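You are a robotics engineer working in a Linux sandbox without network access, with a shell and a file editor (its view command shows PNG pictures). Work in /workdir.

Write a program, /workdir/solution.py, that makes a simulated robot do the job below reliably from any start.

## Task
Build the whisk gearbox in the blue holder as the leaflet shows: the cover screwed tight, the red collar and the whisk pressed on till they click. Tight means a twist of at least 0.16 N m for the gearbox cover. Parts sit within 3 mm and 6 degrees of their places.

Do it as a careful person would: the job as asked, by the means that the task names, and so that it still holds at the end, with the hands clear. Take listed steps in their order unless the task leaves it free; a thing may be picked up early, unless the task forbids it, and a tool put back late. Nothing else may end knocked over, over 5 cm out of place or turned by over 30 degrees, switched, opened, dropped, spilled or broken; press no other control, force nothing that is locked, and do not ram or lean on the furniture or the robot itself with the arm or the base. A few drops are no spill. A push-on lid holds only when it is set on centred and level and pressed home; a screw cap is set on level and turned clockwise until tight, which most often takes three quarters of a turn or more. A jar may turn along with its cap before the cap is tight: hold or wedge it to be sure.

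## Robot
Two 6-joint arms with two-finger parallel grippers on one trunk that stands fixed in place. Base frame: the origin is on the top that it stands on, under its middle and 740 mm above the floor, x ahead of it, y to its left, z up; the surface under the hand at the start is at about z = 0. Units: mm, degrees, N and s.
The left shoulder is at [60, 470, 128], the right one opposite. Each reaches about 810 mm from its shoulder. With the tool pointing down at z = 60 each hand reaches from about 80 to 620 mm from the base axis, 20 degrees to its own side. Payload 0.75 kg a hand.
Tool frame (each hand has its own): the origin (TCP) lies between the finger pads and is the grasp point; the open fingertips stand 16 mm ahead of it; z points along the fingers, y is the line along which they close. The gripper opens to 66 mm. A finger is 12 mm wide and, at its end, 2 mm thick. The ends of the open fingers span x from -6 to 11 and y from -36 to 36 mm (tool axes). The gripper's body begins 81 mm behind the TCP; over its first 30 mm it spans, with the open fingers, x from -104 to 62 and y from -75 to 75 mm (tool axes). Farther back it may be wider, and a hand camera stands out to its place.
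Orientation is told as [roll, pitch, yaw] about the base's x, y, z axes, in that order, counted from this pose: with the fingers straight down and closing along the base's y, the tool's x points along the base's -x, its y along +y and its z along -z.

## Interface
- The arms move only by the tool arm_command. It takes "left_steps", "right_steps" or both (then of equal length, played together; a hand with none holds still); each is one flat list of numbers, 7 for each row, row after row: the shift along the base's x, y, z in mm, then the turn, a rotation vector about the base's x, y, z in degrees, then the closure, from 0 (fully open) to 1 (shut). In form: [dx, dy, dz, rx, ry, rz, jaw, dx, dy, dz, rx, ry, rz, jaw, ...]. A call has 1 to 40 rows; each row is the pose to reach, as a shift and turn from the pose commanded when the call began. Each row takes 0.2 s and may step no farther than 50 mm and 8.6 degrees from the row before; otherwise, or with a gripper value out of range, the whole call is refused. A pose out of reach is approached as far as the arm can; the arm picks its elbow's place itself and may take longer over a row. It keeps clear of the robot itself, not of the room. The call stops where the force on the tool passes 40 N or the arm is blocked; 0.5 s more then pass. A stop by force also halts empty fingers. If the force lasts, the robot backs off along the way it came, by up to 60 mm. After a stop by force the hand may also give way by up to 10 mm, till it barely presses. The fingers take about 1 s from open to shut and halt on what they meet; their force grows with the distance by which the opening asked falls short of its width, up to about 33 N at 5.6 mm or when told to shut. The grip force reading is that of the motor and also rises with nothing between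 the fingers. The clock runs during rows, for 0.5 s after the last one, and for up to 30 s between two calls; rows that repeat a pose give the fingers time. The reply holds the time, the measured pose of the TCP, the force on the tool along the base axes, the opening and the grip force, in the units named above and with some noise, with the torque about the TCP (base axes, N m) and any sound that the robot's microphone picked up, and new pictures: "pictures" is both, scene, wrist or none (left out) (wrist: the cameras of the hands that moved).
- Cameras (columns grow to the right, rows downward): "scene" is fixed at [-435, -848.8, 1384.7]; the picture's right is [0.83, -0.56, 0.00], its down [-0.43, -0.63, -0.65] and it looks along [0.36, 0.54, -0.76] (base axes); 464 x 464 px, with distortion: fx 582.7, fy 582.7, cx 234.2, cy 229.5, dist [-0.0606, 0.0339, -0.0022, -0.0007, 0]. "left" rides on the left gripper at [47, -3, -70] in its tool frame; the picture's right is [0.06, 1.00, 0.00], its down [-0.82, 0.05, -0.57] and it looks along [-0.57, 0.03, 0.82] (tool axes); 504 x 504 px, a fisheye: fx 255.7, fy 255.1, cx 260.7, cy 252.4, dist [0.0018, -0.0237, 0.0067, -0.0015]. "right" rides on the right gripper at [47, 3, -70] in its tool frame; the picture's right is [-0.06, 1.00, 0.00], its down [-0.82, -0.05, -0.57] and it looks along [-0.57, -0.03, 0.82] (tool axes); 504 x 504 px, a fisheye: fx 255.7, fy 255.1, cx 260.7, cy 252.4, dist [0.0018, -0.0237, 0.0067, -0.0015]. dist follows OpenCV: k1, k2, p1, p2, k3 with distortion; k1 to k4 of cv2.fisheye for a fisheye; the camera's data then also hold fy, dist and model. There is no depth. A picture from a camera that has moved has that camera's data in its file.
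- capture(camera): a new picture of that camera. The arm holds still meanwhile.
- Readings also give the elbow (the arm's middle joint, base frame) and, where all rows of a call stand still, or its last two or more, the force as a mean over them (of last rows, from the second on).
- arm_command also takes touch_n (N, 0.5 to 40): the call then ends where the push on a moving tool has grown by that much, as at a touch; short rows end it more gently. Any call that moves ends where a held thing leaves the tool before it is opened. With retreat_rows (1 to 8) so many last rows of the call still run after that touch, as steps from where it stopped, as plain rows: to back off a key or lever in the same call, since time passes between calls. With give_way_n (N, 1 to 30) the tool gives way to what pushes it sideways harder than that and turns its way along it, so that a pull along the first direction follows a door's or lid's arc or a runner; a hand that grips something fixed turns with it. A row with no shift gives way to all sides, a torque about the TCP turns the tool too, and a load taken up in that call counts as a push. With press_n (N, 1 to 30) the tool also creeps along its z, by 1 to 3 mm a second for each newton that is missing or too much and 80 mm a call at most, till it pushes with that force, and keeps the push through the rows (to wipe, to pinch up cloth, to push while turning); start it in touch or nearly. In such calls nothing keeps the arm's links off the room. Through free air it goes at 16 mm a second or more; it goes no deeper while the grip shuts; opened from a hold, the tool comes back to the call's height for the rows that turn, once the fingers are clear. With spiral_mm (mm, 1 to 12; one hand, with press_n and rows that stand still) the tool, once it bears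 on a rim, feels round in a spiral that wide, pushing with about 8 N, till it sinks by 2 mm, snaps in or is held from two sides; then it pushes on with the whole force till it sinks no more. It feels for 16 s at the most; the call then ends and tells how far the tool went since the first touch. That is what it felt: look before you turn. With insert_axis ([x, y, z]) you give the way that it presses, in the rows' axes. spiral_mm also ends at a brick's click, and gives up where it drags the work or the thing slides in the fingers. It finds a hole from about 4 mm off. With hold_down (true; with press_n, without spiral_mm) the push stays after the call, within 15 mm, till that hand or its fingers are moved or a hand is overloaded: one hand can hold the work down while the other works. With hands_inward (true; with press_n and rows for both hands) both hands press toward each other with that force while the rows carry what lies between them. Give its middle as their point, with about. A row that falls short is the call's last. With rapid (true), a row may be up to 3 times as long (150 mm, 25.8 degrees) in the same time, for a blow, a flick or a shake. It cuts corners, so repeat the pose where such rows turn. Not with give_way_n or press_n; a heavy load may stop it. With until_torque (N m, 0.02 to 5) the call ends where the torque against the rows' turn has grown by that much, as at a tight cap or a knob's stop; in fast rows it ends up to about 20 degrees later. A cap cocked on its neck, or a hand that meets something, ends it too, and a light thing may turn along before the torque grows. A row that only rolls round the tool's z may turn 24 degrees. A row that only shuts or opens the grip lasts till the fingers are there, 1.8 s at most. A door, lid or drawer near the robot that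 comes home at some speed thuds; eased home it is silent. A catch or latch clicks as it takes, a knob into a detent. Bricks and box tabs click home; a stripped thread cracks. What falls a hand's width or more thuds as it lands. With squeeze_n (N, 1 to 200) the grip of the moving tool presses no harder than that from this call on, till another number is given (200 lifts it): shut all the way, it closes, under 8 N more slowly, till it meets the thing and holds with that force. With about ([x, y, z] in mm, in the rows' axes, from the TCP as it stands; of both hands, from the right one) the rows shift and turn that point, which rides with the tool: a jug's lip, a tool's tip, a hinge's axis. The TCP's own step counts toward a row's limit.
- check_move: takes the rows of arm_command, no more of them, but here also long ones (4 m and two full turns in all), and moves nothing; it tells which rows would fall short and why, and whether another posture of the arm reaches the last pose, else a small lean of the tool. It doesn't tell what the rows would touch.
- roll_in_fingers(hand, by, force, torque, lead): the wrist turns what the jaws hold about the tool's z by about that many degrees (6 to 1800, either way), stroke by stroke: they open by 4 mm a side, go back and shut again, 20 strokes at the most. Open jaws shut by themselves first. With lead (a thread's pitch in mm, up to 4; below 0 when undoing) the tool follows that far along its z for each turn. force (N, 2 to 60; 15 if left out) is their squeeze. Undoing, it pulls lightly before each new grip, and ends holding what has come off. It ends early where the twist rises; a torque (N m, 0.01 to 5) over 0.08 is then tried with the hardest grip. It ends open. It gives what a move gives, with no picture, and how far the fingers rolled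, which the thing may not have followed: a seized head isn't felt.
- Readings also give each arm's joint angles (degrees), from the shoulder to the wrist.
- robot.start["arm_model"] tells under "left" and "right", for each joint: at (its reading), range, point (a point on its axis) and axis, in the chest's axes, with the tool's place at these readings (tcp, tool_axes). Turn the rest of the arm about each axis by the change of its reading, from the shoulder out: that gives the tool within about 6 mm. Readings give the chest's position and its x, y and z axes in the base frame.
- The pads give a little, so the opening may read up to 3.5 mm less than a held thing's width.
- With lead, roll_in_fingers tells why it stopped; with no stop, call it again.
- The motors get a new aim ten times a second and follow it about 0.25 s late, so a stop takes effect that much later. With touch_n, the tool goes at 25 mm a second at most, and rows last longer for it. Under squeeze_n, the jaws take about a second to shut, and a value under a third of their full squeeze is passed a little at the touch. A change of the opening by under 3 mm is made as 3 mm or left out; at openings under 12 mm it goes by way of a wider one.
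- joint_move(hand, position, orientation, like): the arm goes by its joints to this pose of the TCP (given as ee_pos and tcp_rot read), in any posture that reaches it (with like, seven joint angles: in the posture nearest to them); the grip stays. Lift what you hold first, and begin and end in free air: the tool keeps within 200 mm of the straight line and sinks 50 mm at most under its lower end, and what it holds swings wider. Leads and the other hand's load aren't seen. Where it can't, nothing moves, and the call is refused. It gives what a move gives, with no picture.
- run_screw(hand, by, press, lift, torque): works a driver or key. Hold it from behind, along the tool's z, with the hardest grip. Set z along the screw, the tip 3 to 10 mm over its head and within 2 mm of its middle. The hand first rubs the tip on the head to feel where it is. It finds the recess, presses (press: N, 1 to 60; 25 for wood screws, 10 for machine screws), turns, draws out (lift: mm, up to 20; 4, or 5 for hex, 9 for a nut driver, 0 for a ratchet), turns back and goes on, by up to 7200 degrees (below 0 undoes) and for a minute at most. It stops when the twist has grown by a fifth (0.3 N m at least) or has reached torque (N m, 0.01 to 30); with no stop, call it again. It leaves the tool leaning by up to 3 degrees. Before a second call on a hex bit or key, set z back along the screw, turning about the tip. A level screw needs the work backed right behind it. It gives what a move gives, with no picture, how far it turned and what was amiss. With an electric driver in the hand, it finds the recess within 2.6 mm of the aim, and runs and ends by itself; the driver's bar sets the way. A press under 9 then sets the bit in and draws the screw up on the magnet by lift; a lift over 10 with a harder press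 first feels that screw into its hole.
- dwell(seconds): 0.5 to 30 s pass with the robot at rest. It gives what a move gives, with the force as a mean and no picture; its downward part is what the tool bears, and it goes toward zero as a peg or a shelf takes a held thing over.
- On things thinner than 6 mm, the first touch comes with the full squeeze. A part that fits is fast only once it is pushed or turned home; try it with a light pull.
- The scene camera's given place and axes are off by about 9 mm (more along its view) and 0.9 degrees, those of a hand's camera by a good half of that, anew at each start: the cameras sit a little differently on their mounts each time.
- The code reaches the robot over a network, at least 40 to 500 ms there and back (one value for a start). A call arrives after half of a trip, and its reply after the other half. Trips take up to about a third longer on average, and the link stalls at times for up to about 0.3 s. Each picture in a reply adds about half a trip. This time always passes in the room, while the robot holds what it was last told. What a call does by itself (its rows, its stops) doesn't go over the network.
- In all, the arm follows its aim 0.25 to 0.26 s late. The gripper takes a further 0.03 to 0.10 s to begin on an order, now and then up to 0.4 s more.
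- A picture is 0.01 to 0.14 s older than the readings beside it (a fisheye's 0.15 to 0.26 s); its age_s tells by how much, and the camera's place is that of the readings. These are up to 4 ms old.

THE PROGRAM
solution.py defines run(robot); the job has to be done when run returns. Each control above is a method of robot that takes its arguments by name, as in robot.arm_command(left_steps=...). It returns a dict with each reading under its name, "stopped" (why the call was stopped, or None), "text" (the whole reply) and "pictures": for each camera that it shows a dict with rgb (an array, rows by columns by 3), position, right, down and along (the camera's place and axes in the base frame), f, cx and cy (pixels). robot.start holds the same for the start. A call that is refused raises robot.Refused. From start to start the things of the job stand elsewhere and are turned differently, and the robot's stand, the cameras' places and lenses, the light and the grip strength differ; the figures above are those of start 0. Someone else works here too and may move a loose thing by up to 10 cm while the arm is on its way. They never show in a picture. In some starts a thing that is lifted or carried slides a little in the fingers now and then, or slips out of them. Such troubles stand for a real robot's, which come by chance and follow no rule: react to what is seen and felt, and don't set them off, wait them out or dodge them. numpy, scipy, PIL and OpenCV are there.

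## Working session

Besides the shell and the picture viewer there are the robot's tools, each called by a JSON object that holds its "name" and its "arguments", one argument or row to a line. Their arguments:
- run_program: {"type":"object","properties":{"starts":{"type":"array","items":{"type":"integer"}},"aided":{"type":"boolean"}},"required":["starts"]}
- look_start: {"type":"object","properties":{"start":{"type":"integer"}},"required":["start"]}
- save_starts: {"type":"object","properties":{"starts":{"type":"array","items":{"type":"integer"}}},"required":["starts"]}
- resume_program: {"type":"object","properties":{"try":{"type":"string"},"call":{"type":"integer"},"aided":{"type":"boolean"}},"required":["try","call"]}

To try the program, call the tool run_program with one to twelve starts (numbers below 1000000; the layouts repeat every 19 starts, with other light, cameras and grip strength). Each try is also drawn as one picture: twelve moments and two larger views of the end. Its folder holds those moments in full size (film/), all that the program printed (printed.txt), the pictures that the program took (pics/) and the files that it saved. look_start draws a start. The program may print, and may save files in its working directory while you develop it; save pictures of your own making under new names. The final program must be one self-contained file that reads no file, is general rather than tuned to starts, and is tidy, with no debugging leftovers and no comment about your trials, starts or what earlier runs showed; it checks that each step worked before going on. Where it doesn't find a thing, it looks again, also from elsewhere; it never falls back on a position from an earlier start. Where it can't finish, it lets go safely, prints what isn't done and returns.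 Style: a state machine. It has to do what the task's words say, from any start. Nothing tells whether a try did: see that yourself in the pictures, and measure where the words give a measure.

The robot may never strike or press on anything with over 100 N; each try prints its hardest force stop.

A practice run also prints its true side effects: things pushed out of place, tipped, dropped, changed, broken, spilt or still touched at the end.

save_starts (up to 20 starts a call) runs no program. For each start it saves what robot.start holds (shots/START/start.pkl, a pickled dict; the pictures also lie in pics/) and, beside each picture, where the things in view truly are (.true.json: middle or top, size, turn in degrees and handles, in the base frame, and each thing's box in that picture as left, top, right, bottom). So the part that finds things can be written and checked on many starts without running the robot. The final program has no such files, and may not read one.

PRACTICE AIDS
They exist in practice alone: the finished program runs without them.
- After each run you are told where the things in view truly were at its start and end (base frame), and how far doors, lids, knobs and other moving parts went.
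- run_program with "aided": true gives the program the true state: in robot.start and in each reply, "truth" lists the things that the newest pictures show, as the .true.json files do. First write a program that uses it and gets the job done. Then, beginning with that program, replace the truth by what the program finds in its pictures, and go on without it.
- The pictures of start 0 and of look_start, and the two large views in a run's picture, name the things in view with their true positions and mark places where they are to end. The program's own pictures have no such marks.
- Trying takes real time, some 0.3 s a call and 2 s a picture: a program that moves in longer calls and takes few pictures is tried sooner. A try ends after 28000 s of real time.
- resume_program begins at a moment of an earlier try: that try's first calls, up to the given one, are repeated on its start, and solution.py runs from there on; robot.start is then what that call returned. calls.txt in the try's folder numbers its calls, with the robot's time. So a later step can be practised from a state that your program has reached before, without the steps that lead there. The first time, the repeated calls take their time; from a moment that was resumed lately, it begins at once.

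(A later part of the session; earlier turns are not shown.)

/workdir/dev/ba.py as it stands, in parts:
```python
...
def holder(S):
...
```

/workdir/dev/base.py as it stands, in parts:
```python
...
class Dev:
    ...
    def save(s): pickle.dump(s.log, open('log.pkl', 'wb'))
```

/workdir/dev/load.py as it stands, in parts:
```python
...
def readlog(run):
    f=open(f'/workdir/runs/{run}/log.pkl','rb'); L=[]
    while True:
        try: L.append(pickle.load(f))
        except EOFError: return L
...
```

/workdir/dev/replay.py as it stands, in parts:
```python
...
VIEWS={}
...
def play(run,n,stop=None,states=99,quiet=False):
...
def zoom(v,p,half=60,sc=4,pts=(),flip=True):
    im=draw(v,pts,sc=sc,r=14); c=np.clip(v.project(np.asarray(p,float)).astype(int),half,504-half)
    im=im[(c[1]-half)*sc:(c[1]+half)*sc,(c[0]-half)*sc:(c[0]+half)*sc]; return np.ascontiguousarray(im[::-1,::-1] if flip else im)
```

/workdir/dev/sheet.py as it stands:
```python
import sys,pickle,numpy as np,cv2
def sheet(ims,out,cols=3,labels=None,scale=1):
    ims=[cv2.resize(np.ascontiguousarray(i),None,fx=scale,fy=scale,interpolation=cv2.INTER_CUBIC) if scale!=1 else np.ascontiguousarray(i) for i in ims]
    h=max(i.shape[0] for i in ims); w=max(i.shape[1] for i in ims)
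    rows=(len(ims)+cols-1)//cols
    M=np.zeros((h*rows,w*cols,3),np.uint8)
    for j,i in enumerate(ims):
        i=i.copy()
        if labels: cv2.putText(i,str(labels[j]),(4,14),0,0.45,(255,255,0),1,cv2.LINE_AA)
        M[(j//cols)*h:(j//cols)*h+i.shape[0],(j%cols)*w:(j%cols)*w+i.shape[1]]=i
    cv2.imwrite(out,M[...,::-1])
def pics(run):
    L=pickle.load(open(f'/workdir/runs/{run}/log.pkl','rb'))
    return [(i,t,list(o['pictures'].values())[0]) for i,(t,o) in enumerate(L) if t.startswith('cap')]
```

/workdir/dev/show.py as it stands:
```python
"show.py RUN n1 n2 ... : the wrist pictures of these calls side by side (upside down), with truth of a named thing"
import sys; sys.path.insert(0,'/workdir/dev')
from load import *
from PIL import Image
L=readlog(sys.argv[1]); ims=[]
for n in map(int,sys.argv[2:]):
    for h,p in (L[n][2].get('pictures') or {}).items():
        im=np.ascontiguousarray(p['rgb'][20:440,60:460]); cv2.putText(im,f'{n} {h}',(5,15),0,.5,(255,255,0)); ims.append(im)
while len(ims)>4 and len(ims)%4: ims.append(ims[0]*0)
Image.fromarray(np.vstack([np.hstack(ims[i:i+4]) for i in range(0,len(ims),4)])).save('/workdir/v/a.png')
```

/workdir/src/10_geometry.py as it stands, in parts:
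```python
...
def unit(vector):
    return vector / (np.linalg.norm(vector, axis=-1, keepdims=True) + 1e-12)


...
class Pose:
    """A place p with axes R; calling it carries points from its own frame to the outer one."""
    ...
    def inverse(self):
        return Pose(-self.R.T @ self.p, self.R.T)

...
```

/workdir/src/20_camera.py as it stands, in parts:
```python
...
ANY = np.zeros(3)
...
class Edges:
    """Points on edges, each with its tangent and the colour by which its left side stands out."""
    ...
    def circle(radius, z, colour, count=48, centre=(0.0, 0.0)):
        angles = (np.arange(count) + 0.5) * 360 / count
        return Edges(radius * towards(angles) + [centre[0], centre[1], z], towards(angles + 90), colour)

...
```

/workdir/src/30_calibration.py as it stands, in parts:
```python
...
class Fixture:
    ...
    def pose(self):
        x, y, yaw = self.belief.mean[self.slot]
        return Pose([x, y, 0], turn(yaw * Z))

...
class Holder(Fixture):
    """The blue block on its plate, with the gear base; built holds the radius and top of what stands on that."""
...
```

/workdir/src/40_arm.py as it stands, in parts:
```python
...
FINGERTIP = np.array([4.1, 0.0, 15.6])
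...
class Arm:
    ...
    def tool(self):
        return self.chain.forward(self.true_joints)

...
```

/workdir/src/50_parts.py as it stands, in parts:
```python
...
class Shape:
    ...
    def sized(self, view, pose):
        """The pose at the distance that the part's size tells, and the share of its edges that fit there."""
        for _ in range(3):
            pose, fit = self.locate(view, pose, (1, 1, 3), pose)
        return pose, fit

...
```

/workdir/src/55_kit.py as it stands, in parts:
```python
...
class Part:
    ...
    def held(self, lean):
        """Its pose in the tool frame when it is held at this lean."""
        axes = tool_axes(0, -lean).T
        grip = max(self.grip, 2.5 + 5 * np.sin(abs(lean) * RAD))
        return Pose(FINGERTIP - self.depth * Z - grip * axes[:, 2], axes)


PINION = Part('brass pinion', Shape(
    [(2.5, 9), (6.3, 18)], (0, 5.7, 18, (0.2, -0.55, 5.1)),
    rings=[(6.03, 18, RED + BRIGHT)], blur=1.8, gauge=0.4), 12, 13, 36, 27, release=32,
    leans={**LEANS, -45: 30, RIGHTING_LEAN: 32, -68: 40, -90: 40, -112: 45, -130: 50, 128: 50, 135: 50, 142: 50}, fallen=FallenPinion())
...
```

View /workdir/v/a.png

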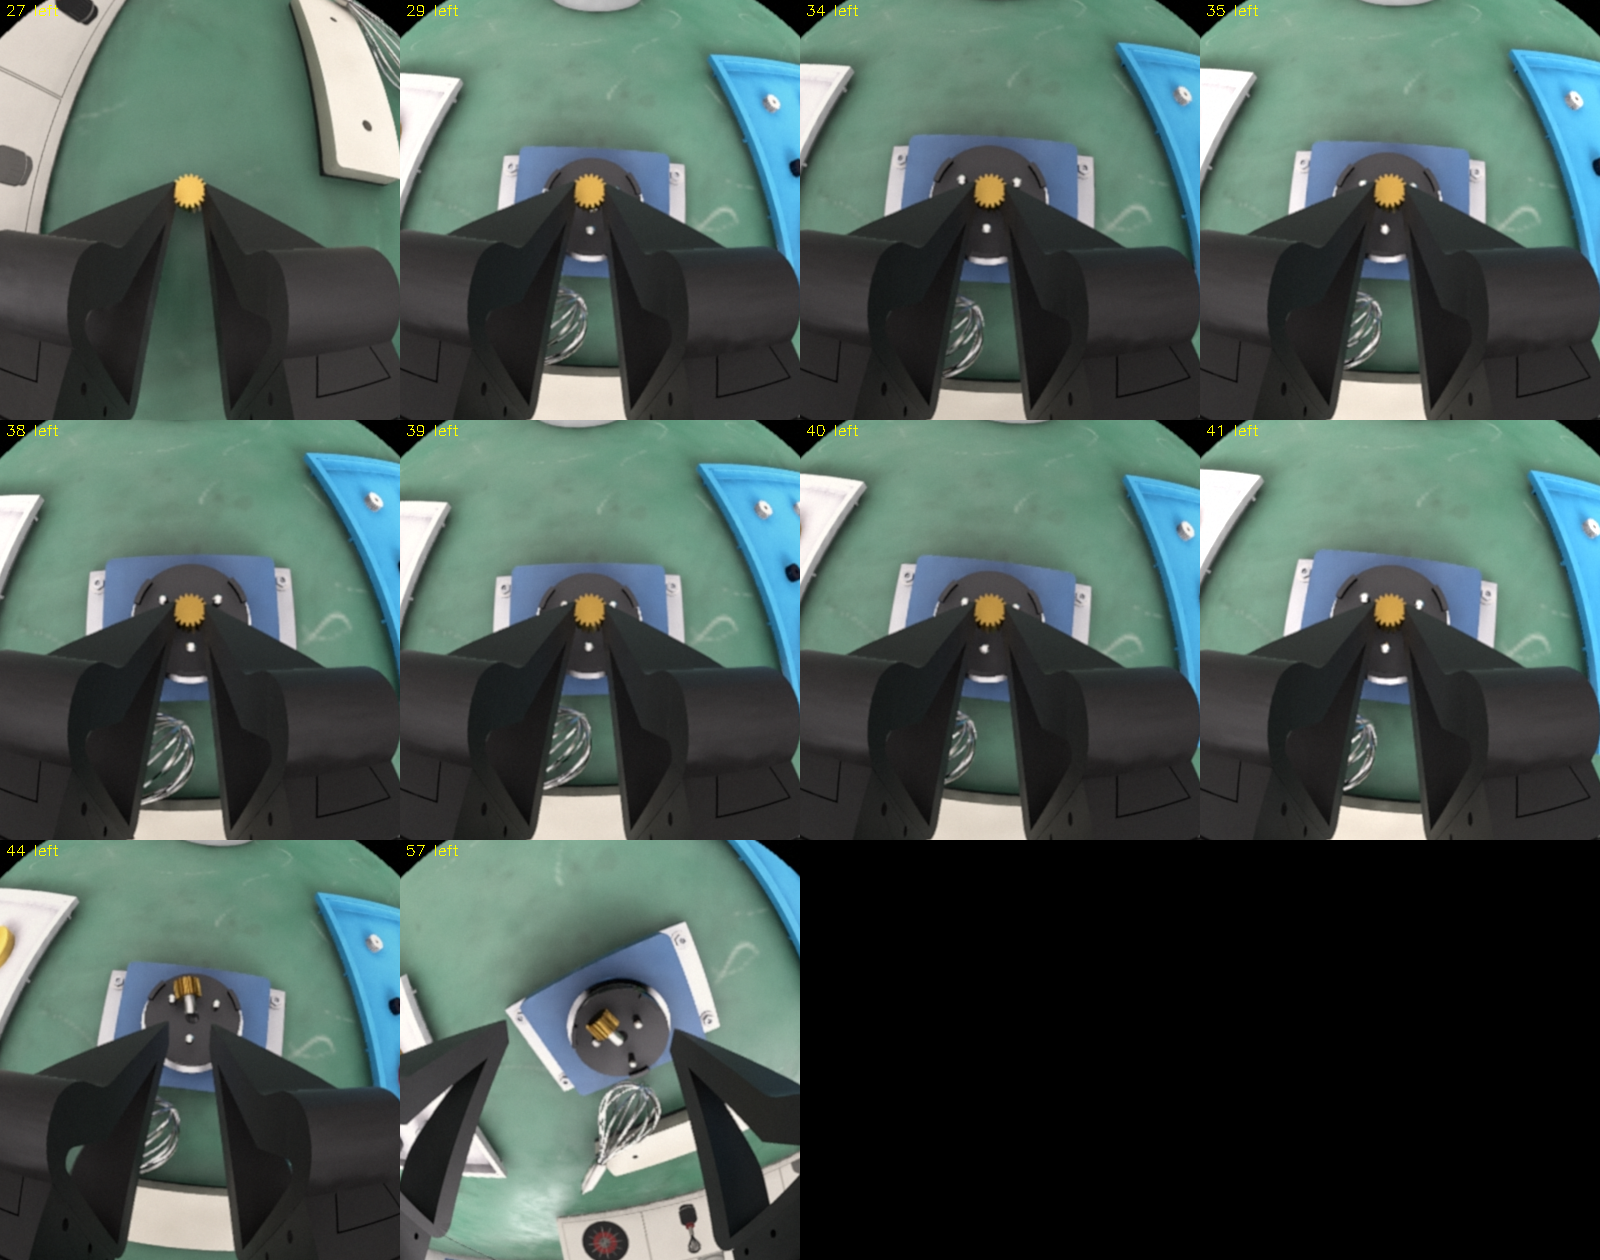

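```bash
cd /workdir; cat > /tmp/t.py <<'EOF'
import sys; sys.path.insert(0,'/workdir/dev')
from replay import *
from PIL import Image
b=play('037_start100',25,45)
ims=[]
for n in (27,29,34,38,41):
    v=VIEWS[n]; H=b.bench.holder.pose
    pts=np.vstack([H(Edges.circle(1.7,46,ANY,12,p).points) for p in Holder.PINS]+[H(Edges.circle(3.3,36,ANY,16).points),H(Edges.circle(25.65,36,ANY,60).points)])
    ims.append(zoom(v,v.tool(FINGERTIP),50,6,pts,flip=False))
    sh=PINION.shape; h=v.tool@Pose([-4.1,0,26.7],b.held.R); p,fit=sh.sized(v,h); print(n,'sized',(v.tool.inverse()@p).p,fit, 'sight',np.degrees(np.arccos(unit(v.pose.p-h.p)@h.R[:,2])))
v=VIEWS[44]; ims.append(zoom(v,H([0,0,36]),50,6,pts,flip=False))
Image.fromarray(np.vstack([np.hstack(ims[:3]),np.hstack(ims[3:])])).save('/workdir/v/a.png')
EOF
python /tmp/t.py | cut -c1-200; for r in 031 032 033; do grep -h "brass pinion" runs/${r}_start*/out.txt | grep -E " (land|carry) " | awk '{print}' | sed -E 's/ +/ /g' | cut -c1-170 | head -30; done | grep -E "land|carry" | sed -E 's/F\[[^]]*\]//; s/brass pinion //; s/op [0-9.]+//' | head -70
```

```text
  27 t 106.1 grasp      brass pinion l op 10.1 F[-5.5  3.   3.2] lean38 held[-4.1 -0.1 26.7]  
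  29 t 112.8 carry      brass pinion l op 10.1 F[ 1.  -1.7  3.3] lean38 miss[ 1.  -0.7 17.2] held[-4.1 -0.1 26.7] tilt0.5  
  33 t 119.2 aim        brass pinion l op 10.1 F[ 4.1 -5.1  1.9] miss[0.2 0.3 5.2] held[-4.4 -0.1 27.5] tilt0.2  
  34 t 121.3 land       brass pinion l op 10.1 F[ 5.4 -5.2 15.5] miss[-0.2  0.2 -1.3] held[-4.4 -0.1 27.5] tilt0.7  
  35 t 123.4 lift_again brass pinion l op 10.1 F[ 0.9 -2.  -4.2] miss[-0.3  1.2  9. ] held[-4.4 -0.1 27.5] tilt0.6  
  37 t 126.9 aim        brass pinion l op 10.1 F[ 0.8 -2.6 -4.4] miss[0.  0.3 4.8] held[-4.7 -0.1 28.5] tilt0.4  
  38 t 128.9 land       brass pinion l op 10.1 F[ 7.5 -9.4 10. ] miss[-0.7 -0.5 -2.5] held[-4.7 -0.1 28.5] tilt0.5  
  39 t 131.2 lift_again brass pinion l op 10.1 F[ 1.5 -3.1 -5.1] miss[ 0.7  0.  12.8] held[-4.7 -0.1 28.5] tilt0.2  
  40 t 133.1 aim        brass pinion l op 10.1 F[  9.7 -14.6  -1. ] miss[-0.3  0.4  3.9] held[-5.4 -0.  30.3] tilt0.3  
  41 t 135.4 land       brass pinion l op 10.1 F[ 1.8 -3.   4.9] miss[-0.5 -0.2 -4.3] held[-5.4 -0.  30.3] tilt0.2  
trouble the brass pinion is not in its place
27 sized [-4.6 -0.2 27.8] 1.0 sight 10.587757844623475
29 sized [-4.8 -0.2 28.3] 1.0 sight 10.586457884121412
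34 sized [-4.4 -0.1 27.5] 1.0 sight 10.591403825601864
38 sized [-5.4 -0.2 30.3] 1.0 sight 10.59279372529517
41 sized [-5.6 -0.1 30.7] 1.0 sight 10.601955467051548
 27 t 95.5 carry r   miss[ 0.1 -0.4 16.7] held[-1.9 0. 25.9] tilt0.3 TRUE[201, -41, 61] z52 tilt1 yaw-139 
 34 t 104.3 land r   miss[ 0. -0.3 -4.1] held[-1.9 0.1 25.6] tilt0.5 TRUE[200, -41, 38] z29 tilt1 yaw-139 
 30 t 101.7 carry l   miss[ 0.3 -0.7 15.4] held[-3.9 -0. 26.9] tilt0.5 TRUE[149, 110, 60] z51 tilt0 yaw-140 
 35 t 109.2 land l   miss[-0. 0.2 -4.3] held[-3.8 -0. 26.6] tilt0.2 TRUE[150, 110, 41] z32 tilt1 yaw-140 
 27 t 97.5 carry r   miss[-0.3 -0.2 14.7] held[-2.5 -0. 25.9] tilt0.4 TRUE[250, 8, 59] z50 tilt1 yaw-139 
 34 t 107.2 land r   miss[-0.5 0. -4.4] held[-2.4 -0. 25.7] tilt0.1 TRUE[250, 10, 42] z33 tilt1 yaw-139 
 28 t 107.2 carry r   miss[-0. -0.9 9.8] held[-3.9 0. 25.9] tilt1.6 TRUE[250, 9, 54] z44 tilt5 yaw125 
 32 t 114.1 land r   miss[-0.2 -0.3 -0.1] held[-3.8 0. 25.4] tilt0.2 TRUE[250, 10, 41] z31 tilt3 yaw125 
 36 t 122.5 land r   miss[-0.6 -0. -6.7] held[-3.6 0.1 24.9] tilt0.1 TRUE[250, 10, 38] z28 tilt3 yaw126 
 32 t 101.5 carry r   miss[-7.8 -6.2 -0. ] held[-2.7 -0. 34.5] tilt1.8 TRUE[225, -57, 9] z0 tilt0 yaw141 
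 40 t 113.3 land r   miss[ -0.1 -1. -10.3] held[-2.6 -0. 34.5] tilt0.7 TRUE[225, -57, 9] z0 tilt0 yaw141 
 47 t 152.0 carry r   lean38 miss[ 1.6 -0.3 15.9] held[-4. -0. 26.4] tilt0.3 TRUE[253, 9, 63] z54 tilt1 yaw-8 
 52 t 159.2 land r   miss[-0.3 -0.1 -4.8] held[-3.8 0. 26.4] tilt0.2 TRUE[251, 10, 43] z33 tilt0 yaw-7 
 29 t 101.2 carry l   lean38 miss[ 0.4 -0.6 17.6] held[-5.2 -0.1 24.7] tilt0.4 TRUE[248, 62, 67] z58 tilt1 yaw-126 
 32 t 106.0 land l   miss[-1.1 2.1 -6.6] held[-4.2 0.1 25.4] tilt0.3 TRUE[251, 62, 47] z38 tilt0 yaw-126 
 30 t 110.5 carry l   lean38 miss[ 2.4 -0.9 20. ] held[-2.5 -0. 25.5] tilt1.1 TRUE[253, 10, 64] z55 tilt2 yaw30 
 35 t 118.8 land l   miss[-0.2 -0.5 -6.7] held[-2.4 -0. 24.6] tilt0.2 TRUE[250, 10, 37] z28 tilt1 yaw25 
 42 t 151.4 carry l   lean38 miss[ 0.8 -0.2 11.3] held[-3.7 -0. 26.6] tilt0.9 TRUE[200, -39, 56] z46 tilt3 yaw72 
 44 t 155.0 land l   miss[ 0.2 -0.2 -2.6] held[-3.5 0. 26.5] tilt0.3 TRUE[200, -40, 43] z33 tilt3 yaw72 
 67 t 204.9 carry r   lean39 miss[ 0.7 -1.1 17.6] held[-4.5 -0.1 25.3] tilt0.8 TRUE[200, -43, 59] z50 tilt1 yaw135 
 71 t 211.6 land r   miss[ 0.5 0.1 -5.7] held[-4.6 0. 24.4] tilt0.1 TRUE[199, -40, 37] z28 tilt1 yaw135 
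 30 t 104.0 carry l   lean38 miss[ 0.2 -0.6 16.3] held[-4.5 0. 25.3] tilt0.3 TRUE[149, 110, 61] z52 tilt0 yaw-140 
 33 t 109.5 land l   miss[-0.3 0.5 -4.4] held[-4.3 0. 25.2] tilt0.3 TRUE[150, 111, 40] z31 tilt0 yaw-140 
 27 t 100.8 carry r   lean38 miss[ 0.8 0.6 15.5] held[-3.6 -0.1 26.3] tilt0.1 TRUE[251, 9, 60] z51 tilt1 yaw-126 
 30 t 105.6 land r   miss[-0.9 0.4 -6.9] held[-3.5 -0.1 26.2] tilt0.2 TRUE[250, 10, 39] z30 tilt1 yaw-126 
 68 t 197.3 carry r   lean38 miss[-0.8 0.3 16.6] held[-4.3 -0. 27.6] tilt0.6 TRUE[150, 9, 63] z54 tilt2 yaw-56 
 71 t 202.5 land r   miss[ 0.1 -0.2 -4.1] held[-4.5 0.1 27.1] tilt0.2 TRUE[150, 10, 42] z32 tilt3 yaw-56 
 31 t 109.9 carry l   lean38 miss[ 3. 1.1 14.9] held[-3.6 0.1 28.1] tilt0.2 TRUE[203, -37, 60] z51 tilt1 yaw-3 
 37 t 119.5 land l   miss[-1.3 0.6 -5. ] held[-3.5 0.1 28.1] tilt0.1 TRUE[200, -39, 43] z33 tilt1 yaw-3 
 29 t 104.4 carry l   lean38 miss[-0.4 -0.7 18.2] held[-3.5 -0.1 25.6] tilt0.6 TRUE[249, 10, 64] z54 tilt4 yaw107 
 32 t 110.4 land l   miss[-0. -0.2 -4.6] held[-2.8 -0.1 25.8] tilt0.4 TRUE[250, 10, 41] z31 tilt3 yaw107 
 27 t 106.0 carry r   lean37 miss[ 1.1 -0.8 17.1] held[-2.7 0. 26.8] tilt0.3 TRUE[251, -92, 61] z52 tilt1 yaw-147 
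 30 t 111.7 land r   miss[-0.1 0.1 -4.1] held[-2.6 0.1 26.2] tilt0.4 TRUE[250, -90, 41] z32 tilt1 yaw-147 
 33 t 129.2 carry r   lean38 miss[ 0.6 1.1 17.2] held[-4.7 -0. 24.2] tilt0.5 TRUE[200, -38, 63] z54 tilt0 yaw-131 
 36 t 134.4 land r   miss[ 0.6 -0.3 -4.2] held[-4.4 -0.1 23.7] tilt0.1 TRUE[200, -40, 41] z32 tilt0 yaw-132 
 28 t 107.1 carry r   lean38 miss[ 1.2 -1.2 9.2] held[-2.2 -0.1 25.6] tilt1.7 TRUE[251, 9, 53] z44 tilt1 yaw125 
 31 t 112.1 land r   miss[0. 1.5 1.6] held[-1.9 -0.1 24.9] tilt0.3 TRUE[250, 12, 46] z36 tilt3 yaw126 
 36 t 120.7 land r   miss[ 0.3 -0.5 -5.5] held[-1.8 -0.1 24.7] tilt0.2 TRUE[251, 10, 38] z29 tilt3 yaw122 
 60 t 185.8 carry r   lean37 miss[ 1.2 0.6 16.1] held[-4.8 0.1 25.8] tilt0.7 TRUE[152, 10, 62] z53 tilt0 yaw-55 
 63 t 190.8 land r   miss[ 0.2 -0.4 -4.7] held[-4.4 -0.1 25. ] tilt0.4 TRUE[150, 10, 40] z31 tilt1 yaw-55 
 29 t 106.8 carry l   lean38 miss[-0.6 0.7 17.9] held[-3.2 -0.2 24.7] tilt0.3 TRUE[248, 11, 63] z53 tilt3 yaw-46 
 33 t 113.6 land l   miss[ 0.4 -0.2 -4.6] held[-3. -0.2 24.2] tilt0.1 TRUE[250, 10, 39] z30 tilt3 yaw-46 
 30 t 109.5 carry l   lean38 miss[ 0.9 1.4 15.2] held[-3.5 0. 25.8] tilt0.5 TRUE[250, 13, 57] z48 tilt1 yaw-21 
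 33 t 115.1 land l   miss[ 0.3 -0.1 -4.5] held[-2.9 0.1 24.5] tilt0.3 TRUE[249, 10, 38] z29 tilt1 yaw-22 
 30 t 109.9 carry l   lean39 miss[ 1.3 0.2 15. ] held[11.6 0.1 25.9] tilt1.0 TRUE[250, 11, 61] z52 tilt2 yaw71 
 38 t 120.5 land l   miss[-0.6 -0.1 -8.3] held[16.7 1.1 35. ] tilt0.1 TRUE[252, 12, 47] z38 tilt1 yaw71 
 43 t 147.2 carry r   lean38 miss[ 1. 0.8 15.6] held[-3.6 -0. 25.7] tilt0.4 TRUE[252, 11, 61] z52 tilt1 yaw-8 
 46 t 152.7 land r   miss[ 0.3 -0.4 -2.9] held[-3.2 -0. 25.1] tilt0.2 TRUE[250, 10, 42] z33 tilt0 yaw-7 
 29 t 104.2 carry l   lean37 miss[-0.9 -0.7 18.3] held[-3.8 -0.1 24. ] tilt0.5 TRUE[246, 62, 61] z52 tilt1 yaw-126 
 32 t 109.4 land l   miss[ 0.2 0.1 -3.6] held[-3.2 -0.1 22.9] tilt0.2 TRUE[250, 61, 42] z33 tilt1 yaw-126 
 36 t 128.7 carry l   lean38 miss[ 1. 0.2 19.3] held[-2.3 -0.2 23.5] tilt1.2 TRUE[252, 10, 64] z55 tilt2 yaw14 
 41 t 138.7 land l   miss[ 1.4 -0.9 -0.4] held[-2.4 -0.1 23.8] tilt0.3 TRUE[252, 9, 45] z36 tilt1 yaw10 
 46 t 148.1 land l   miss[ 0.4 -0.1 -4.6] held[-2.4 -0.1 23.7] tilt0.3 TRUE[249, 11, 41] z32 tilt1 yaw18 
 28 t 100.8 carry r   lean38 miss[ 1.5 -0.7 19. ] held[-1.6 -0.1 24. ] tilt1.2 TRUE[251, -90, 63] z54 tilt1 yaw34 
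 34 t 108.9 land r   miss[-0.1 0.2 -5.6] held[-2.1 0. 24.7] tilt0.3 TRUE[250, -90, 40] z31 tilt0 yaw33 
 30 t 105.0 carry l   lean38 miss[ 0.8 -1.2 19. ] held[-1.9 0.1 24.6] tilt0.2 TRUE[149, 10, 62] z53 tilt1 yaw-45 
 35 t 112.8 land l   miss[ 0.3 0.4 -3.7] held[-2.1 0.1 25.6] tilt0.3 TRUE[150, 11, 41] z32 tilt2 yaw-45 
 34 t 130.3 carry l   lean38 miss[ 1.1 0.1 16.5] held[-4.6 0.1 23.9] tilt0.3 TRUE[251, 10, 68] z59 tilt180 yaw178 
 39 t 139.0 land l   miss[ 0.8 0.2 -2.6] held[-3.9 0.1 22.6] tilt0.3 TRUE[251, 10, 48] z39 tilt179 yaw174 
```

View /workdir/v/a.png

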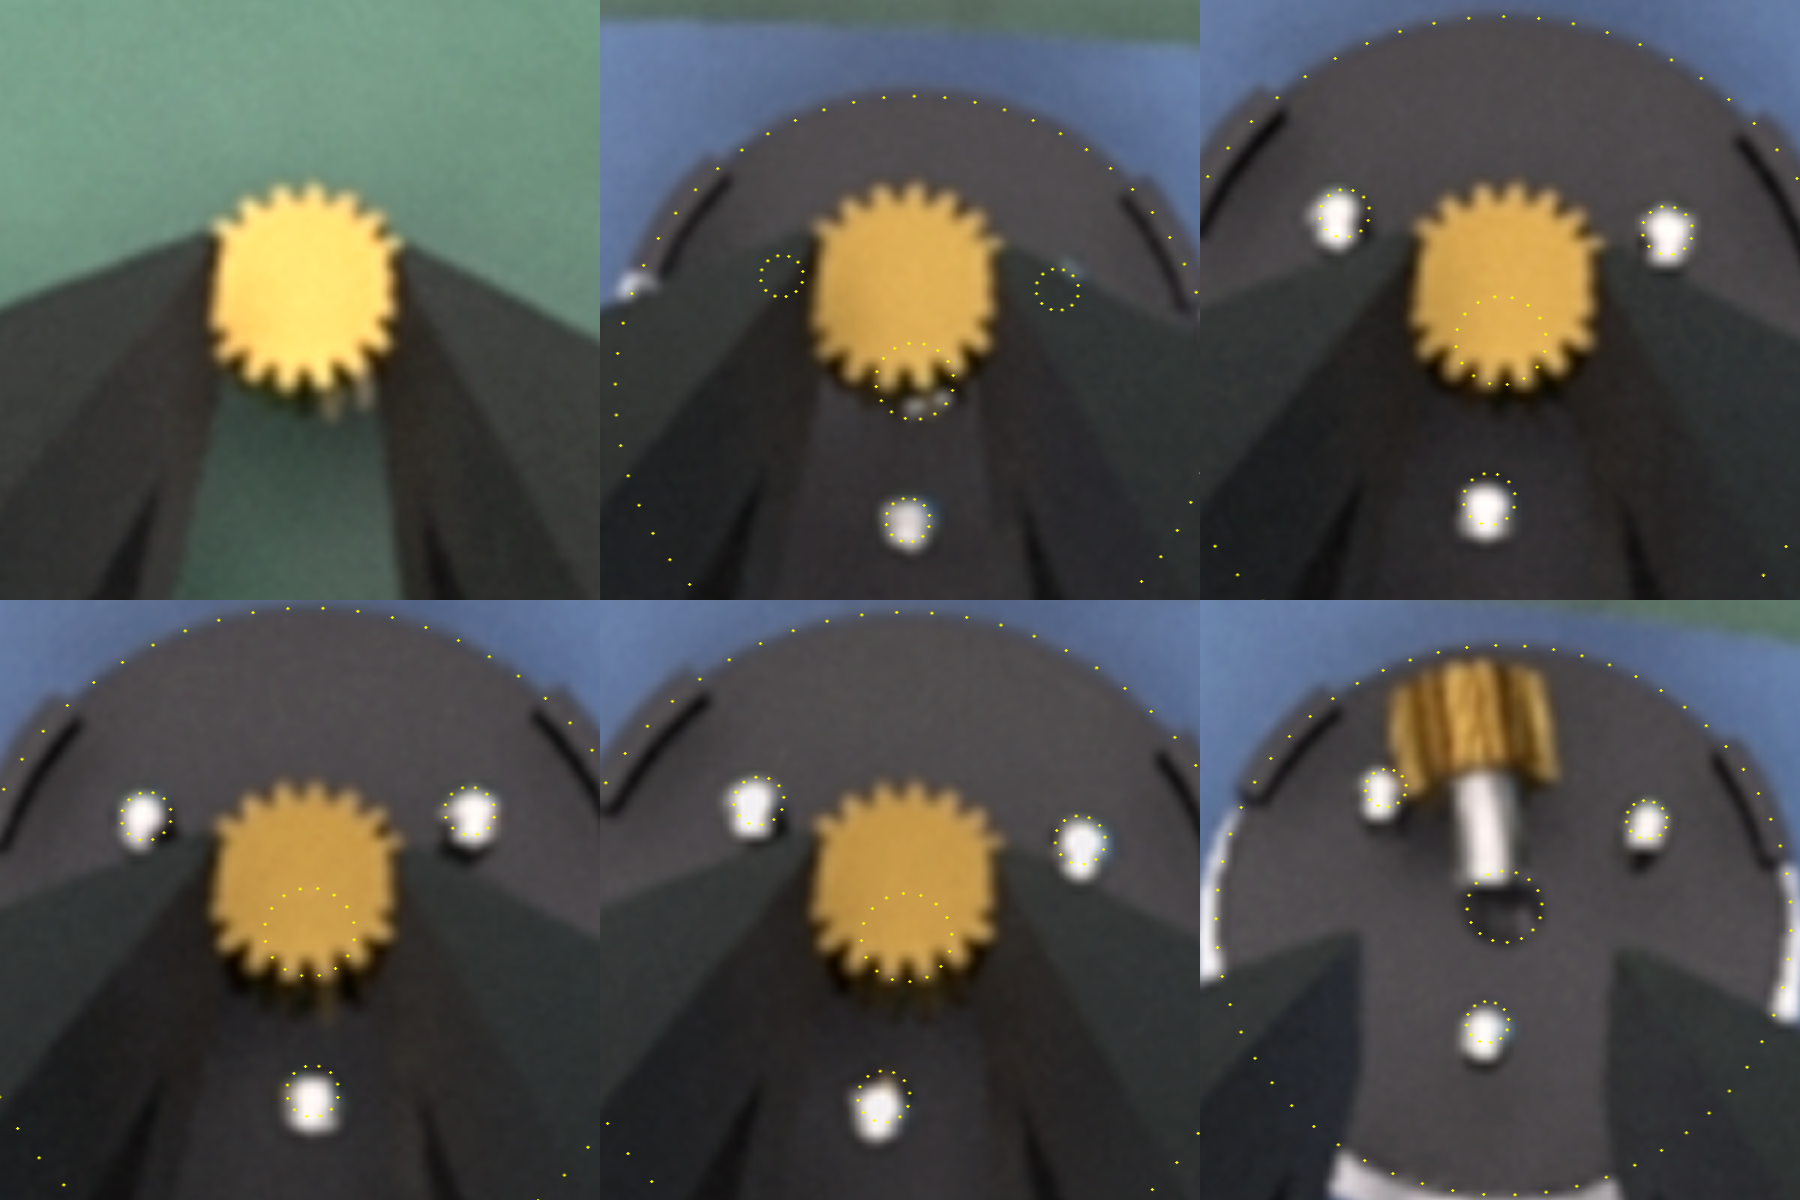

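```bash
cd /workdir; python dev/show.py 037_start101 242 248 256 259 261 268 270 280;  sed -n '/^\(25[4-9]\|26[0-9]\|27[0-9]\) /p' runs/037_start101/moves.txt | cut -c1-220; sed -n '262,279p' runs/037_start101/calls.txt | cut -c1-200
```

```text
254 r 2 goal [203.1 -34.9 103.2] err [ 0.3 -0.9 -1.1 -0.1 -0.   0.1] F [ 3.  11.4 -1.3] op 56.0 q [72.3 21.9 84.1 -1.2 74.  12.8]  
255 r 7 goal [203.1 -34.9  89.4] err [-0.  -0.2 -0.2 -0.   0.1  0.1] F [ 0.2 -0.2  2.6] op 56.0 q [72.3 22.7 85.4 -1.1 71.9 12.8] {'contact': True} 
256 r 7 goal [203.1 -34.9  76.4] err [-0.1 -0.5  2.3 -0.1 -0.   0. ] F [-0.1 -0.8  7.8] op 56.0 q [72.4 23.4 86.5 -1.2 70.2 12.9] {'contact': True} 
257 r 1 goal [203.  -35.3  78.5] err [-0.   0.1  0.1  0.  -0.   0.1] F [-1.1 -4.5  4.1] op 56.0 q [72.4 23.4 86.5 -1.2 70.2 12.8]  
259 r 11 goal [200.2 -34.2 128.3] err [ 0.1  0.6 -0.  -0.2  0.1 -0.2] F [ 0.2  2.2 -4.3] op 66.0 q [72.7 21.1 80.3 -1.2 79.  13.2]  
261 r 20 goal [197.3 -37.  127.6] err [ 0.9  0.6  0.7 -0.9  0.7  0.1] F [0.3 0.4 3. ] op 66.0 q [ 72.7  20.9  80.5  -0.8  79.5 -91.7]  
262 r 11 goal [197.3 -37.   77.6] err [ 0.7 -1.   0.2 -0.4  0.5 -0. ] F [0.9 0.7 3.1] op 66.0 q [ 72.7  23.   87.3  -0.9  70.  -91.6]  
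263 r 1 goal [197.3 -37.   77.6] err [ 0.6 -1.5  0.1 -0.3  0.4 -0.1] F [ 3.9  8.7 -0.6] op 66.0 q [ 72.7  22.9  87.6  -1.   69.8 -91.4]  
266 r 1 goal [197.  -39.3  78.8] err [-0.  -0.   0.1  0.   0.   0. ] F [1.9 4.6 0.3] op 53.6 q [ 72.8  22.5  88.   -1.1  69.6 -91.4]  
268 r 7 goal [197.1 -39.3 109. ] err [ 0.3  0.5 -0.5  0.   0.   0.2] F [ 1.6  2.8 -4.9] op 62.6 q [ 72.8  20.9  84.6  -1.1  74.6 -91.6]  
270 r 4 goal [197.3 -37.  127.6] err [-0.6  1.9 -1.6 -0.3  0.2 -0.2] F [0.3 0.9 2.9] op 65.6 q [ 73.1  20.7  81.4  -1.3  78.1 -90.9]  
271 r 10 goal [197.3 -37.   77.6] err [ 1.7 -0.6  0.6 -0.2  0.1 -0.1] F [1.  0.1 3.2] op 65.6 q [ 72.8  22.8  87.5  -1.3  69.6 -91.3]  
272 r 1 goal [197.3 -37.   77.6] err [ 1.  -0.9 -0.5 -0.   0.2 -0.1] F [2.2 4.7 0.9] op 65.6 q [ 72.7  22.8  87.8  -1.1  69.3 -91.4]  
274 r 37 goal [205.1 -39.5  77.6] err [-0.9  0.5 -1.7 -1.2  0.2  0. ] F [ 4.1 12.7 -3.7] op 53.6 q [72.2 23.6 86.6 -1.4 70.7 93. ] {'contact': True, 'push': 3} 
276 r 38 goal [197.3 -37.   77.6] err [-0.9 -0.1  1.1  0.1 -0.1  0.2] F [ 2.8 10.1 -1.5] op 66.0 q [ 73.1  22.6  87.8  -1.4  69.3 -91.2]  
277 r 1 goal [197.3 -37.   77.6] err [-0.6  0.9  0.1  0.1  0.3  0.1] F [-2.  -7.3 -0.5] op 66.0 q [ 73.   22.9  87.5  -1.   69.4 -91.4]  
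262 601.9 s arm_command
263 602.9 s arm_command
264 604.6 s arm_command
265 605.9 s arm_command
266 606.9 s arm_command
267 609.3 s arm_command
268 611.7 s arm_command
269 613.9 s check_move
270 615.7 s arm_command
271 618.8 s arm_command
272 619.9 s arm_command
273 621.7 s arm_command
274 631.6 s arm_command
275 633.5 s arm_command
276 642.0 s arm_command
277 643.0 s arm_command
278 646.3 s arm_command
279 647.6 s arm_command
```

View /workdir/v/a.png

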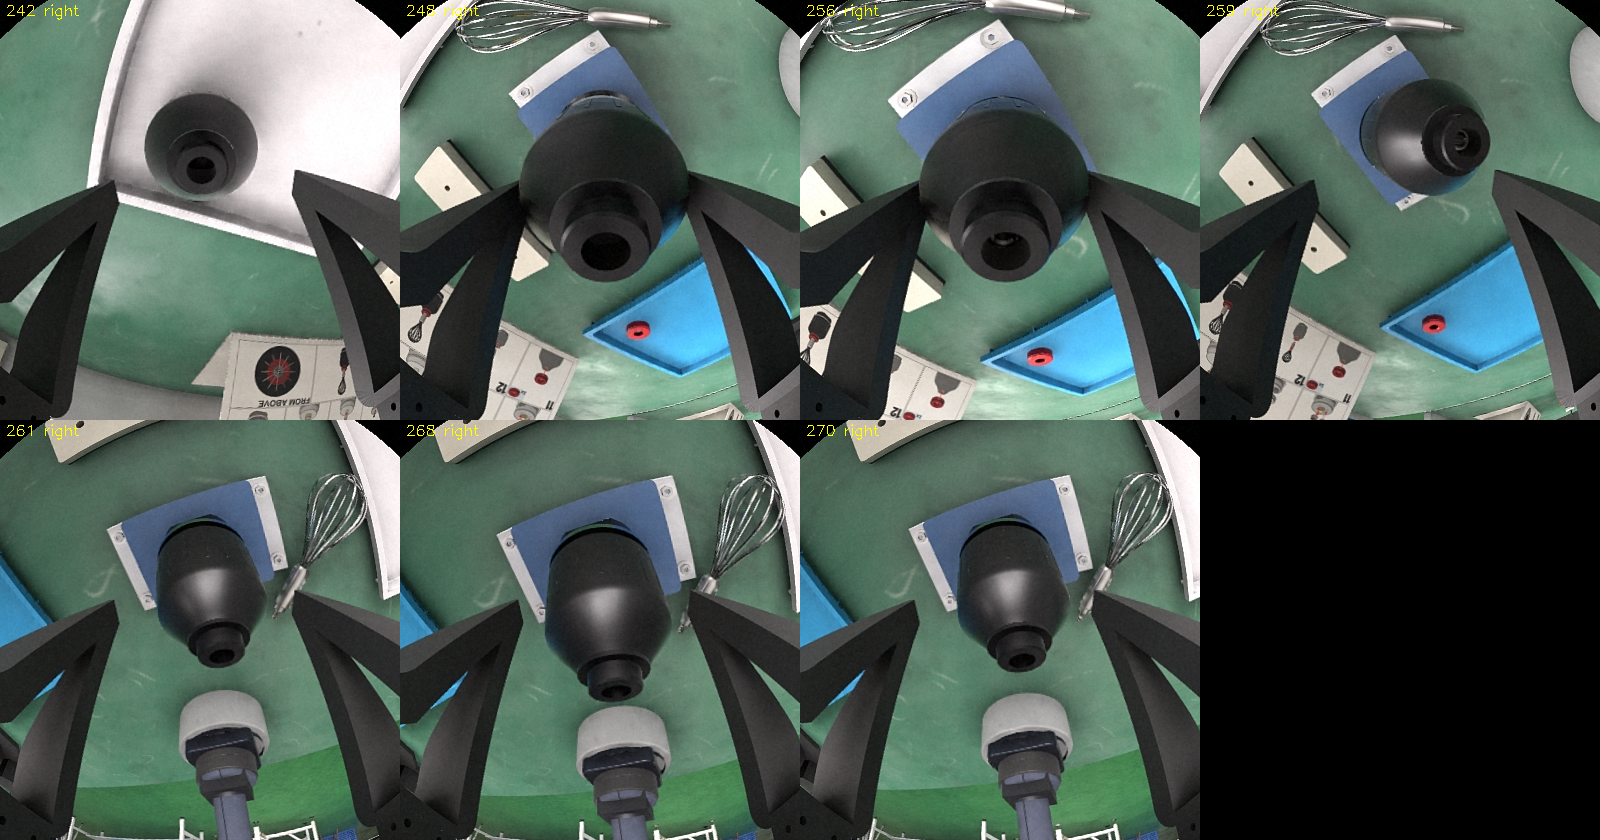

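```bash
cd /workdir; sed -n '/spindle gear/,/spindle bear/p' runs/037_start101/out.txt | cut -c1-200; python - <<'EOF'
import sys; sys.path.insert(0,'/workdir/dev')
from load import *
from PIL import Image
L=readlog('037_start101')
for n in range(254,262): print(n,L[n][0],{k:(np.round(v[-7:],1).tolist() if isinstance(v,list) else v) for k,v in L[n][1].items()},L[n][2].get('right_ee_pos'),L[n][2].get('right_opening'),L[n][2].get('right_force'),L[n][2].get('heard'))
print([n for n in range(165,260) if L[n][2].get('pictures')])
print([(n,L[n][2].get('heard')) for n in range(len(L)) if L[n][2].get('heard')])
EOF
ls runs/037_start101/film; python dev/show.py 037_start101 180 196 198 212 214 223 226 227 231 235 238 248
```

```text
 184 t 434.0 approach   spindle gear r op 62.8 F[0.7 1.4 2.4] lean0 at[ 283.8 -232.1    4. ] presence0.68 
 185 t 436.8 close_in   spindle gear r op 62.8 F[0.2 1.3 3.9] lean0 at[ 283.7 -232.5    4.1] presence0.73 
 189 t 442.5 grasp      spindle gear r op 44.0 F[2.4 2.5 5.1] lean0 held[ 4.1 -0.1 19.8]  
 191 t 447.4 carry      spindle gear r op 44.0 F[0.8 0.3 2.6] lean1 miss[ 0.9 -1.7 16.3] held[ 4.1 -0.1 19.8] tilt0.5  
 193 t 450.8 aim        spindle gear r op 44.0 F[1.9 8.3 1. ] miss[ 0.6 -0.2  3. ] held[ 4.1 -0.1 19.8] tilt0.2  
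 195 t 455.0 land       spindle gear r op 44.0 F[ 0.4 -0.5  9.8] miss[ 0.9  0.8 -9.4] held[ 4.1 -0.1 19.8] tilt0.2  
 198 t 462.0 release    spindle gear r op 54.0 F[ 0.3  1.9 -4.9] spin[1.4 1.5 0. ]fit0.82 showing0.97 
 202 t 471.6 approach   brass bush   l op 33.4 F[ 1.7 -1.7  4. ] lean12 at[266.1 311.8   4.1] presence0.72 
 203 t 473.7 close_in   brass bush   l op 33.4 F[ 0.8 -1.4  3.8] lean12 at[266.1 311.6   4.1] presence0.57 
 206 t 478.1 grasp      brass bush   l op 14.8 F[-0.1  0.3  3.5] lean12 held[ 4.1  0.1 19.1]  
 208 t 484.7 carry      brass bush   l op 14.8 F[  7.1 -20.8   2.8] lean12 miss[-0.3 -0.1 15.3] held[ 4.1  0.1 19.1] tilt0.7  
 210 t 488.1 aim        brass bush   l op 14.8 F[  5.9 -18.8   1.9] miss[ 0.1 -0.4  1.6] held[ 3.8  0.1 18.8] tilt0.4 spin[ 1.4  1.1 -0. ]fit1.00 spin[ 1.4  1.1 -0.1]fit1.00 
 212 t 494.0 land       brass bush   l op 14.8 F[ 3.3 -9.8 14.5] miss[  0.9  -0.1 -28. ] held[ 3.8  0.1 18.8] tilt0.1  
 215 t 499.2 release    brass bush   l op 23.8 F[-6.4 17.1 -4.3] bras[ 1.5 -0.5  0. ]fit0.49 showing0.53 
 217 t 507.5 approach   spindle bear l op 40.8 F[ 1.1 -0.8  3.7] lean12 at[279.7 247.4   3.9] presence0.81 
254 arm_command {'right_steps': [-0.9, -2.2, -7.6, -0.2, 0.1, 0.0, 1.0], 'pictures': 'none'} [202.2, -37.2, 101.5] 56.0 [3.0, 11.4, -1.3] None
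255 arm_command {'right_steps': [-0.4, -0.3, -25.8, -1.5, 0.5, -0.0, 1.0], 'pictures': 'wrist'} [201.8, -36.6, 88.7] 56.0 [0.2, -0.2, 2.6] None
256 arm_command {'right_steps': [1.1, -0.3, -13.1, -0.1, -0.3, 0.2, 1.0], 'pictures': 'wrist'} [201.8, -36.8, 78.0] 56.0 [-0.1, -0.8, 7.8] None
257 arm_command {'right_steps': [-0.1, -0.5, 2.2, -0.0, 0.0, -0.0, 1.0], 'pictures': 'none'} [201.8, -36.7, 78.1] 56.0 [-1.1, -4.5, 4.1] None
258 arm_command {'right_steps': [0.0, 0.0, 0.0, 0.0, 0.0, 0.0, 0.0], 'pictures': 'none', 'squeeze_n': 200} [199.0, -35.8, 77.8] 65.8 [-1.9, -1.3, -1.5] None
259 arm_command {'right_steps': [-0.4, 2.4, 66.0, 1.8, -0.6, -0.0, 0.0], 'pictures': 'wrist'} [199.3, -34.9, 127.7] 66.0 [0.2, 2.2, -4.3] None
260 check_move {'right_steps': [3.8, -5.7, -54.3, 2.3, 2.0, -80.4, 0.0]} None None None None
261 arm_command {'right_steps': [-4.8, -3.8, -16.8, -3.8, -0.5, 104.9, 0.0], 'pictures': 'wrist'} [197.3, -37.5, 128.0] 66.0 [0.3, 0.4, 3.0] None
[167, 169, 170, 172, 174, 175, 176, 177, 180, 184, 185, 189, 191, 192, 194, 195, 198, 202, 203, 206, 208, 209, 211, 212, 215, 217, 218, 221, 223, 224, 226, 227, 228, 231, 232, 234, 235, 238, 242, 243, 246, 248, 249, 255, 256, 259]
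[]
00_0s.png
01_22s.png
02_88s.png
03_119s.png
04_155s.png
05_227s.png
06_282s.png
07_400s.png
08_494s.png
09_614s.png
10_841s.png
11_904s.png
```

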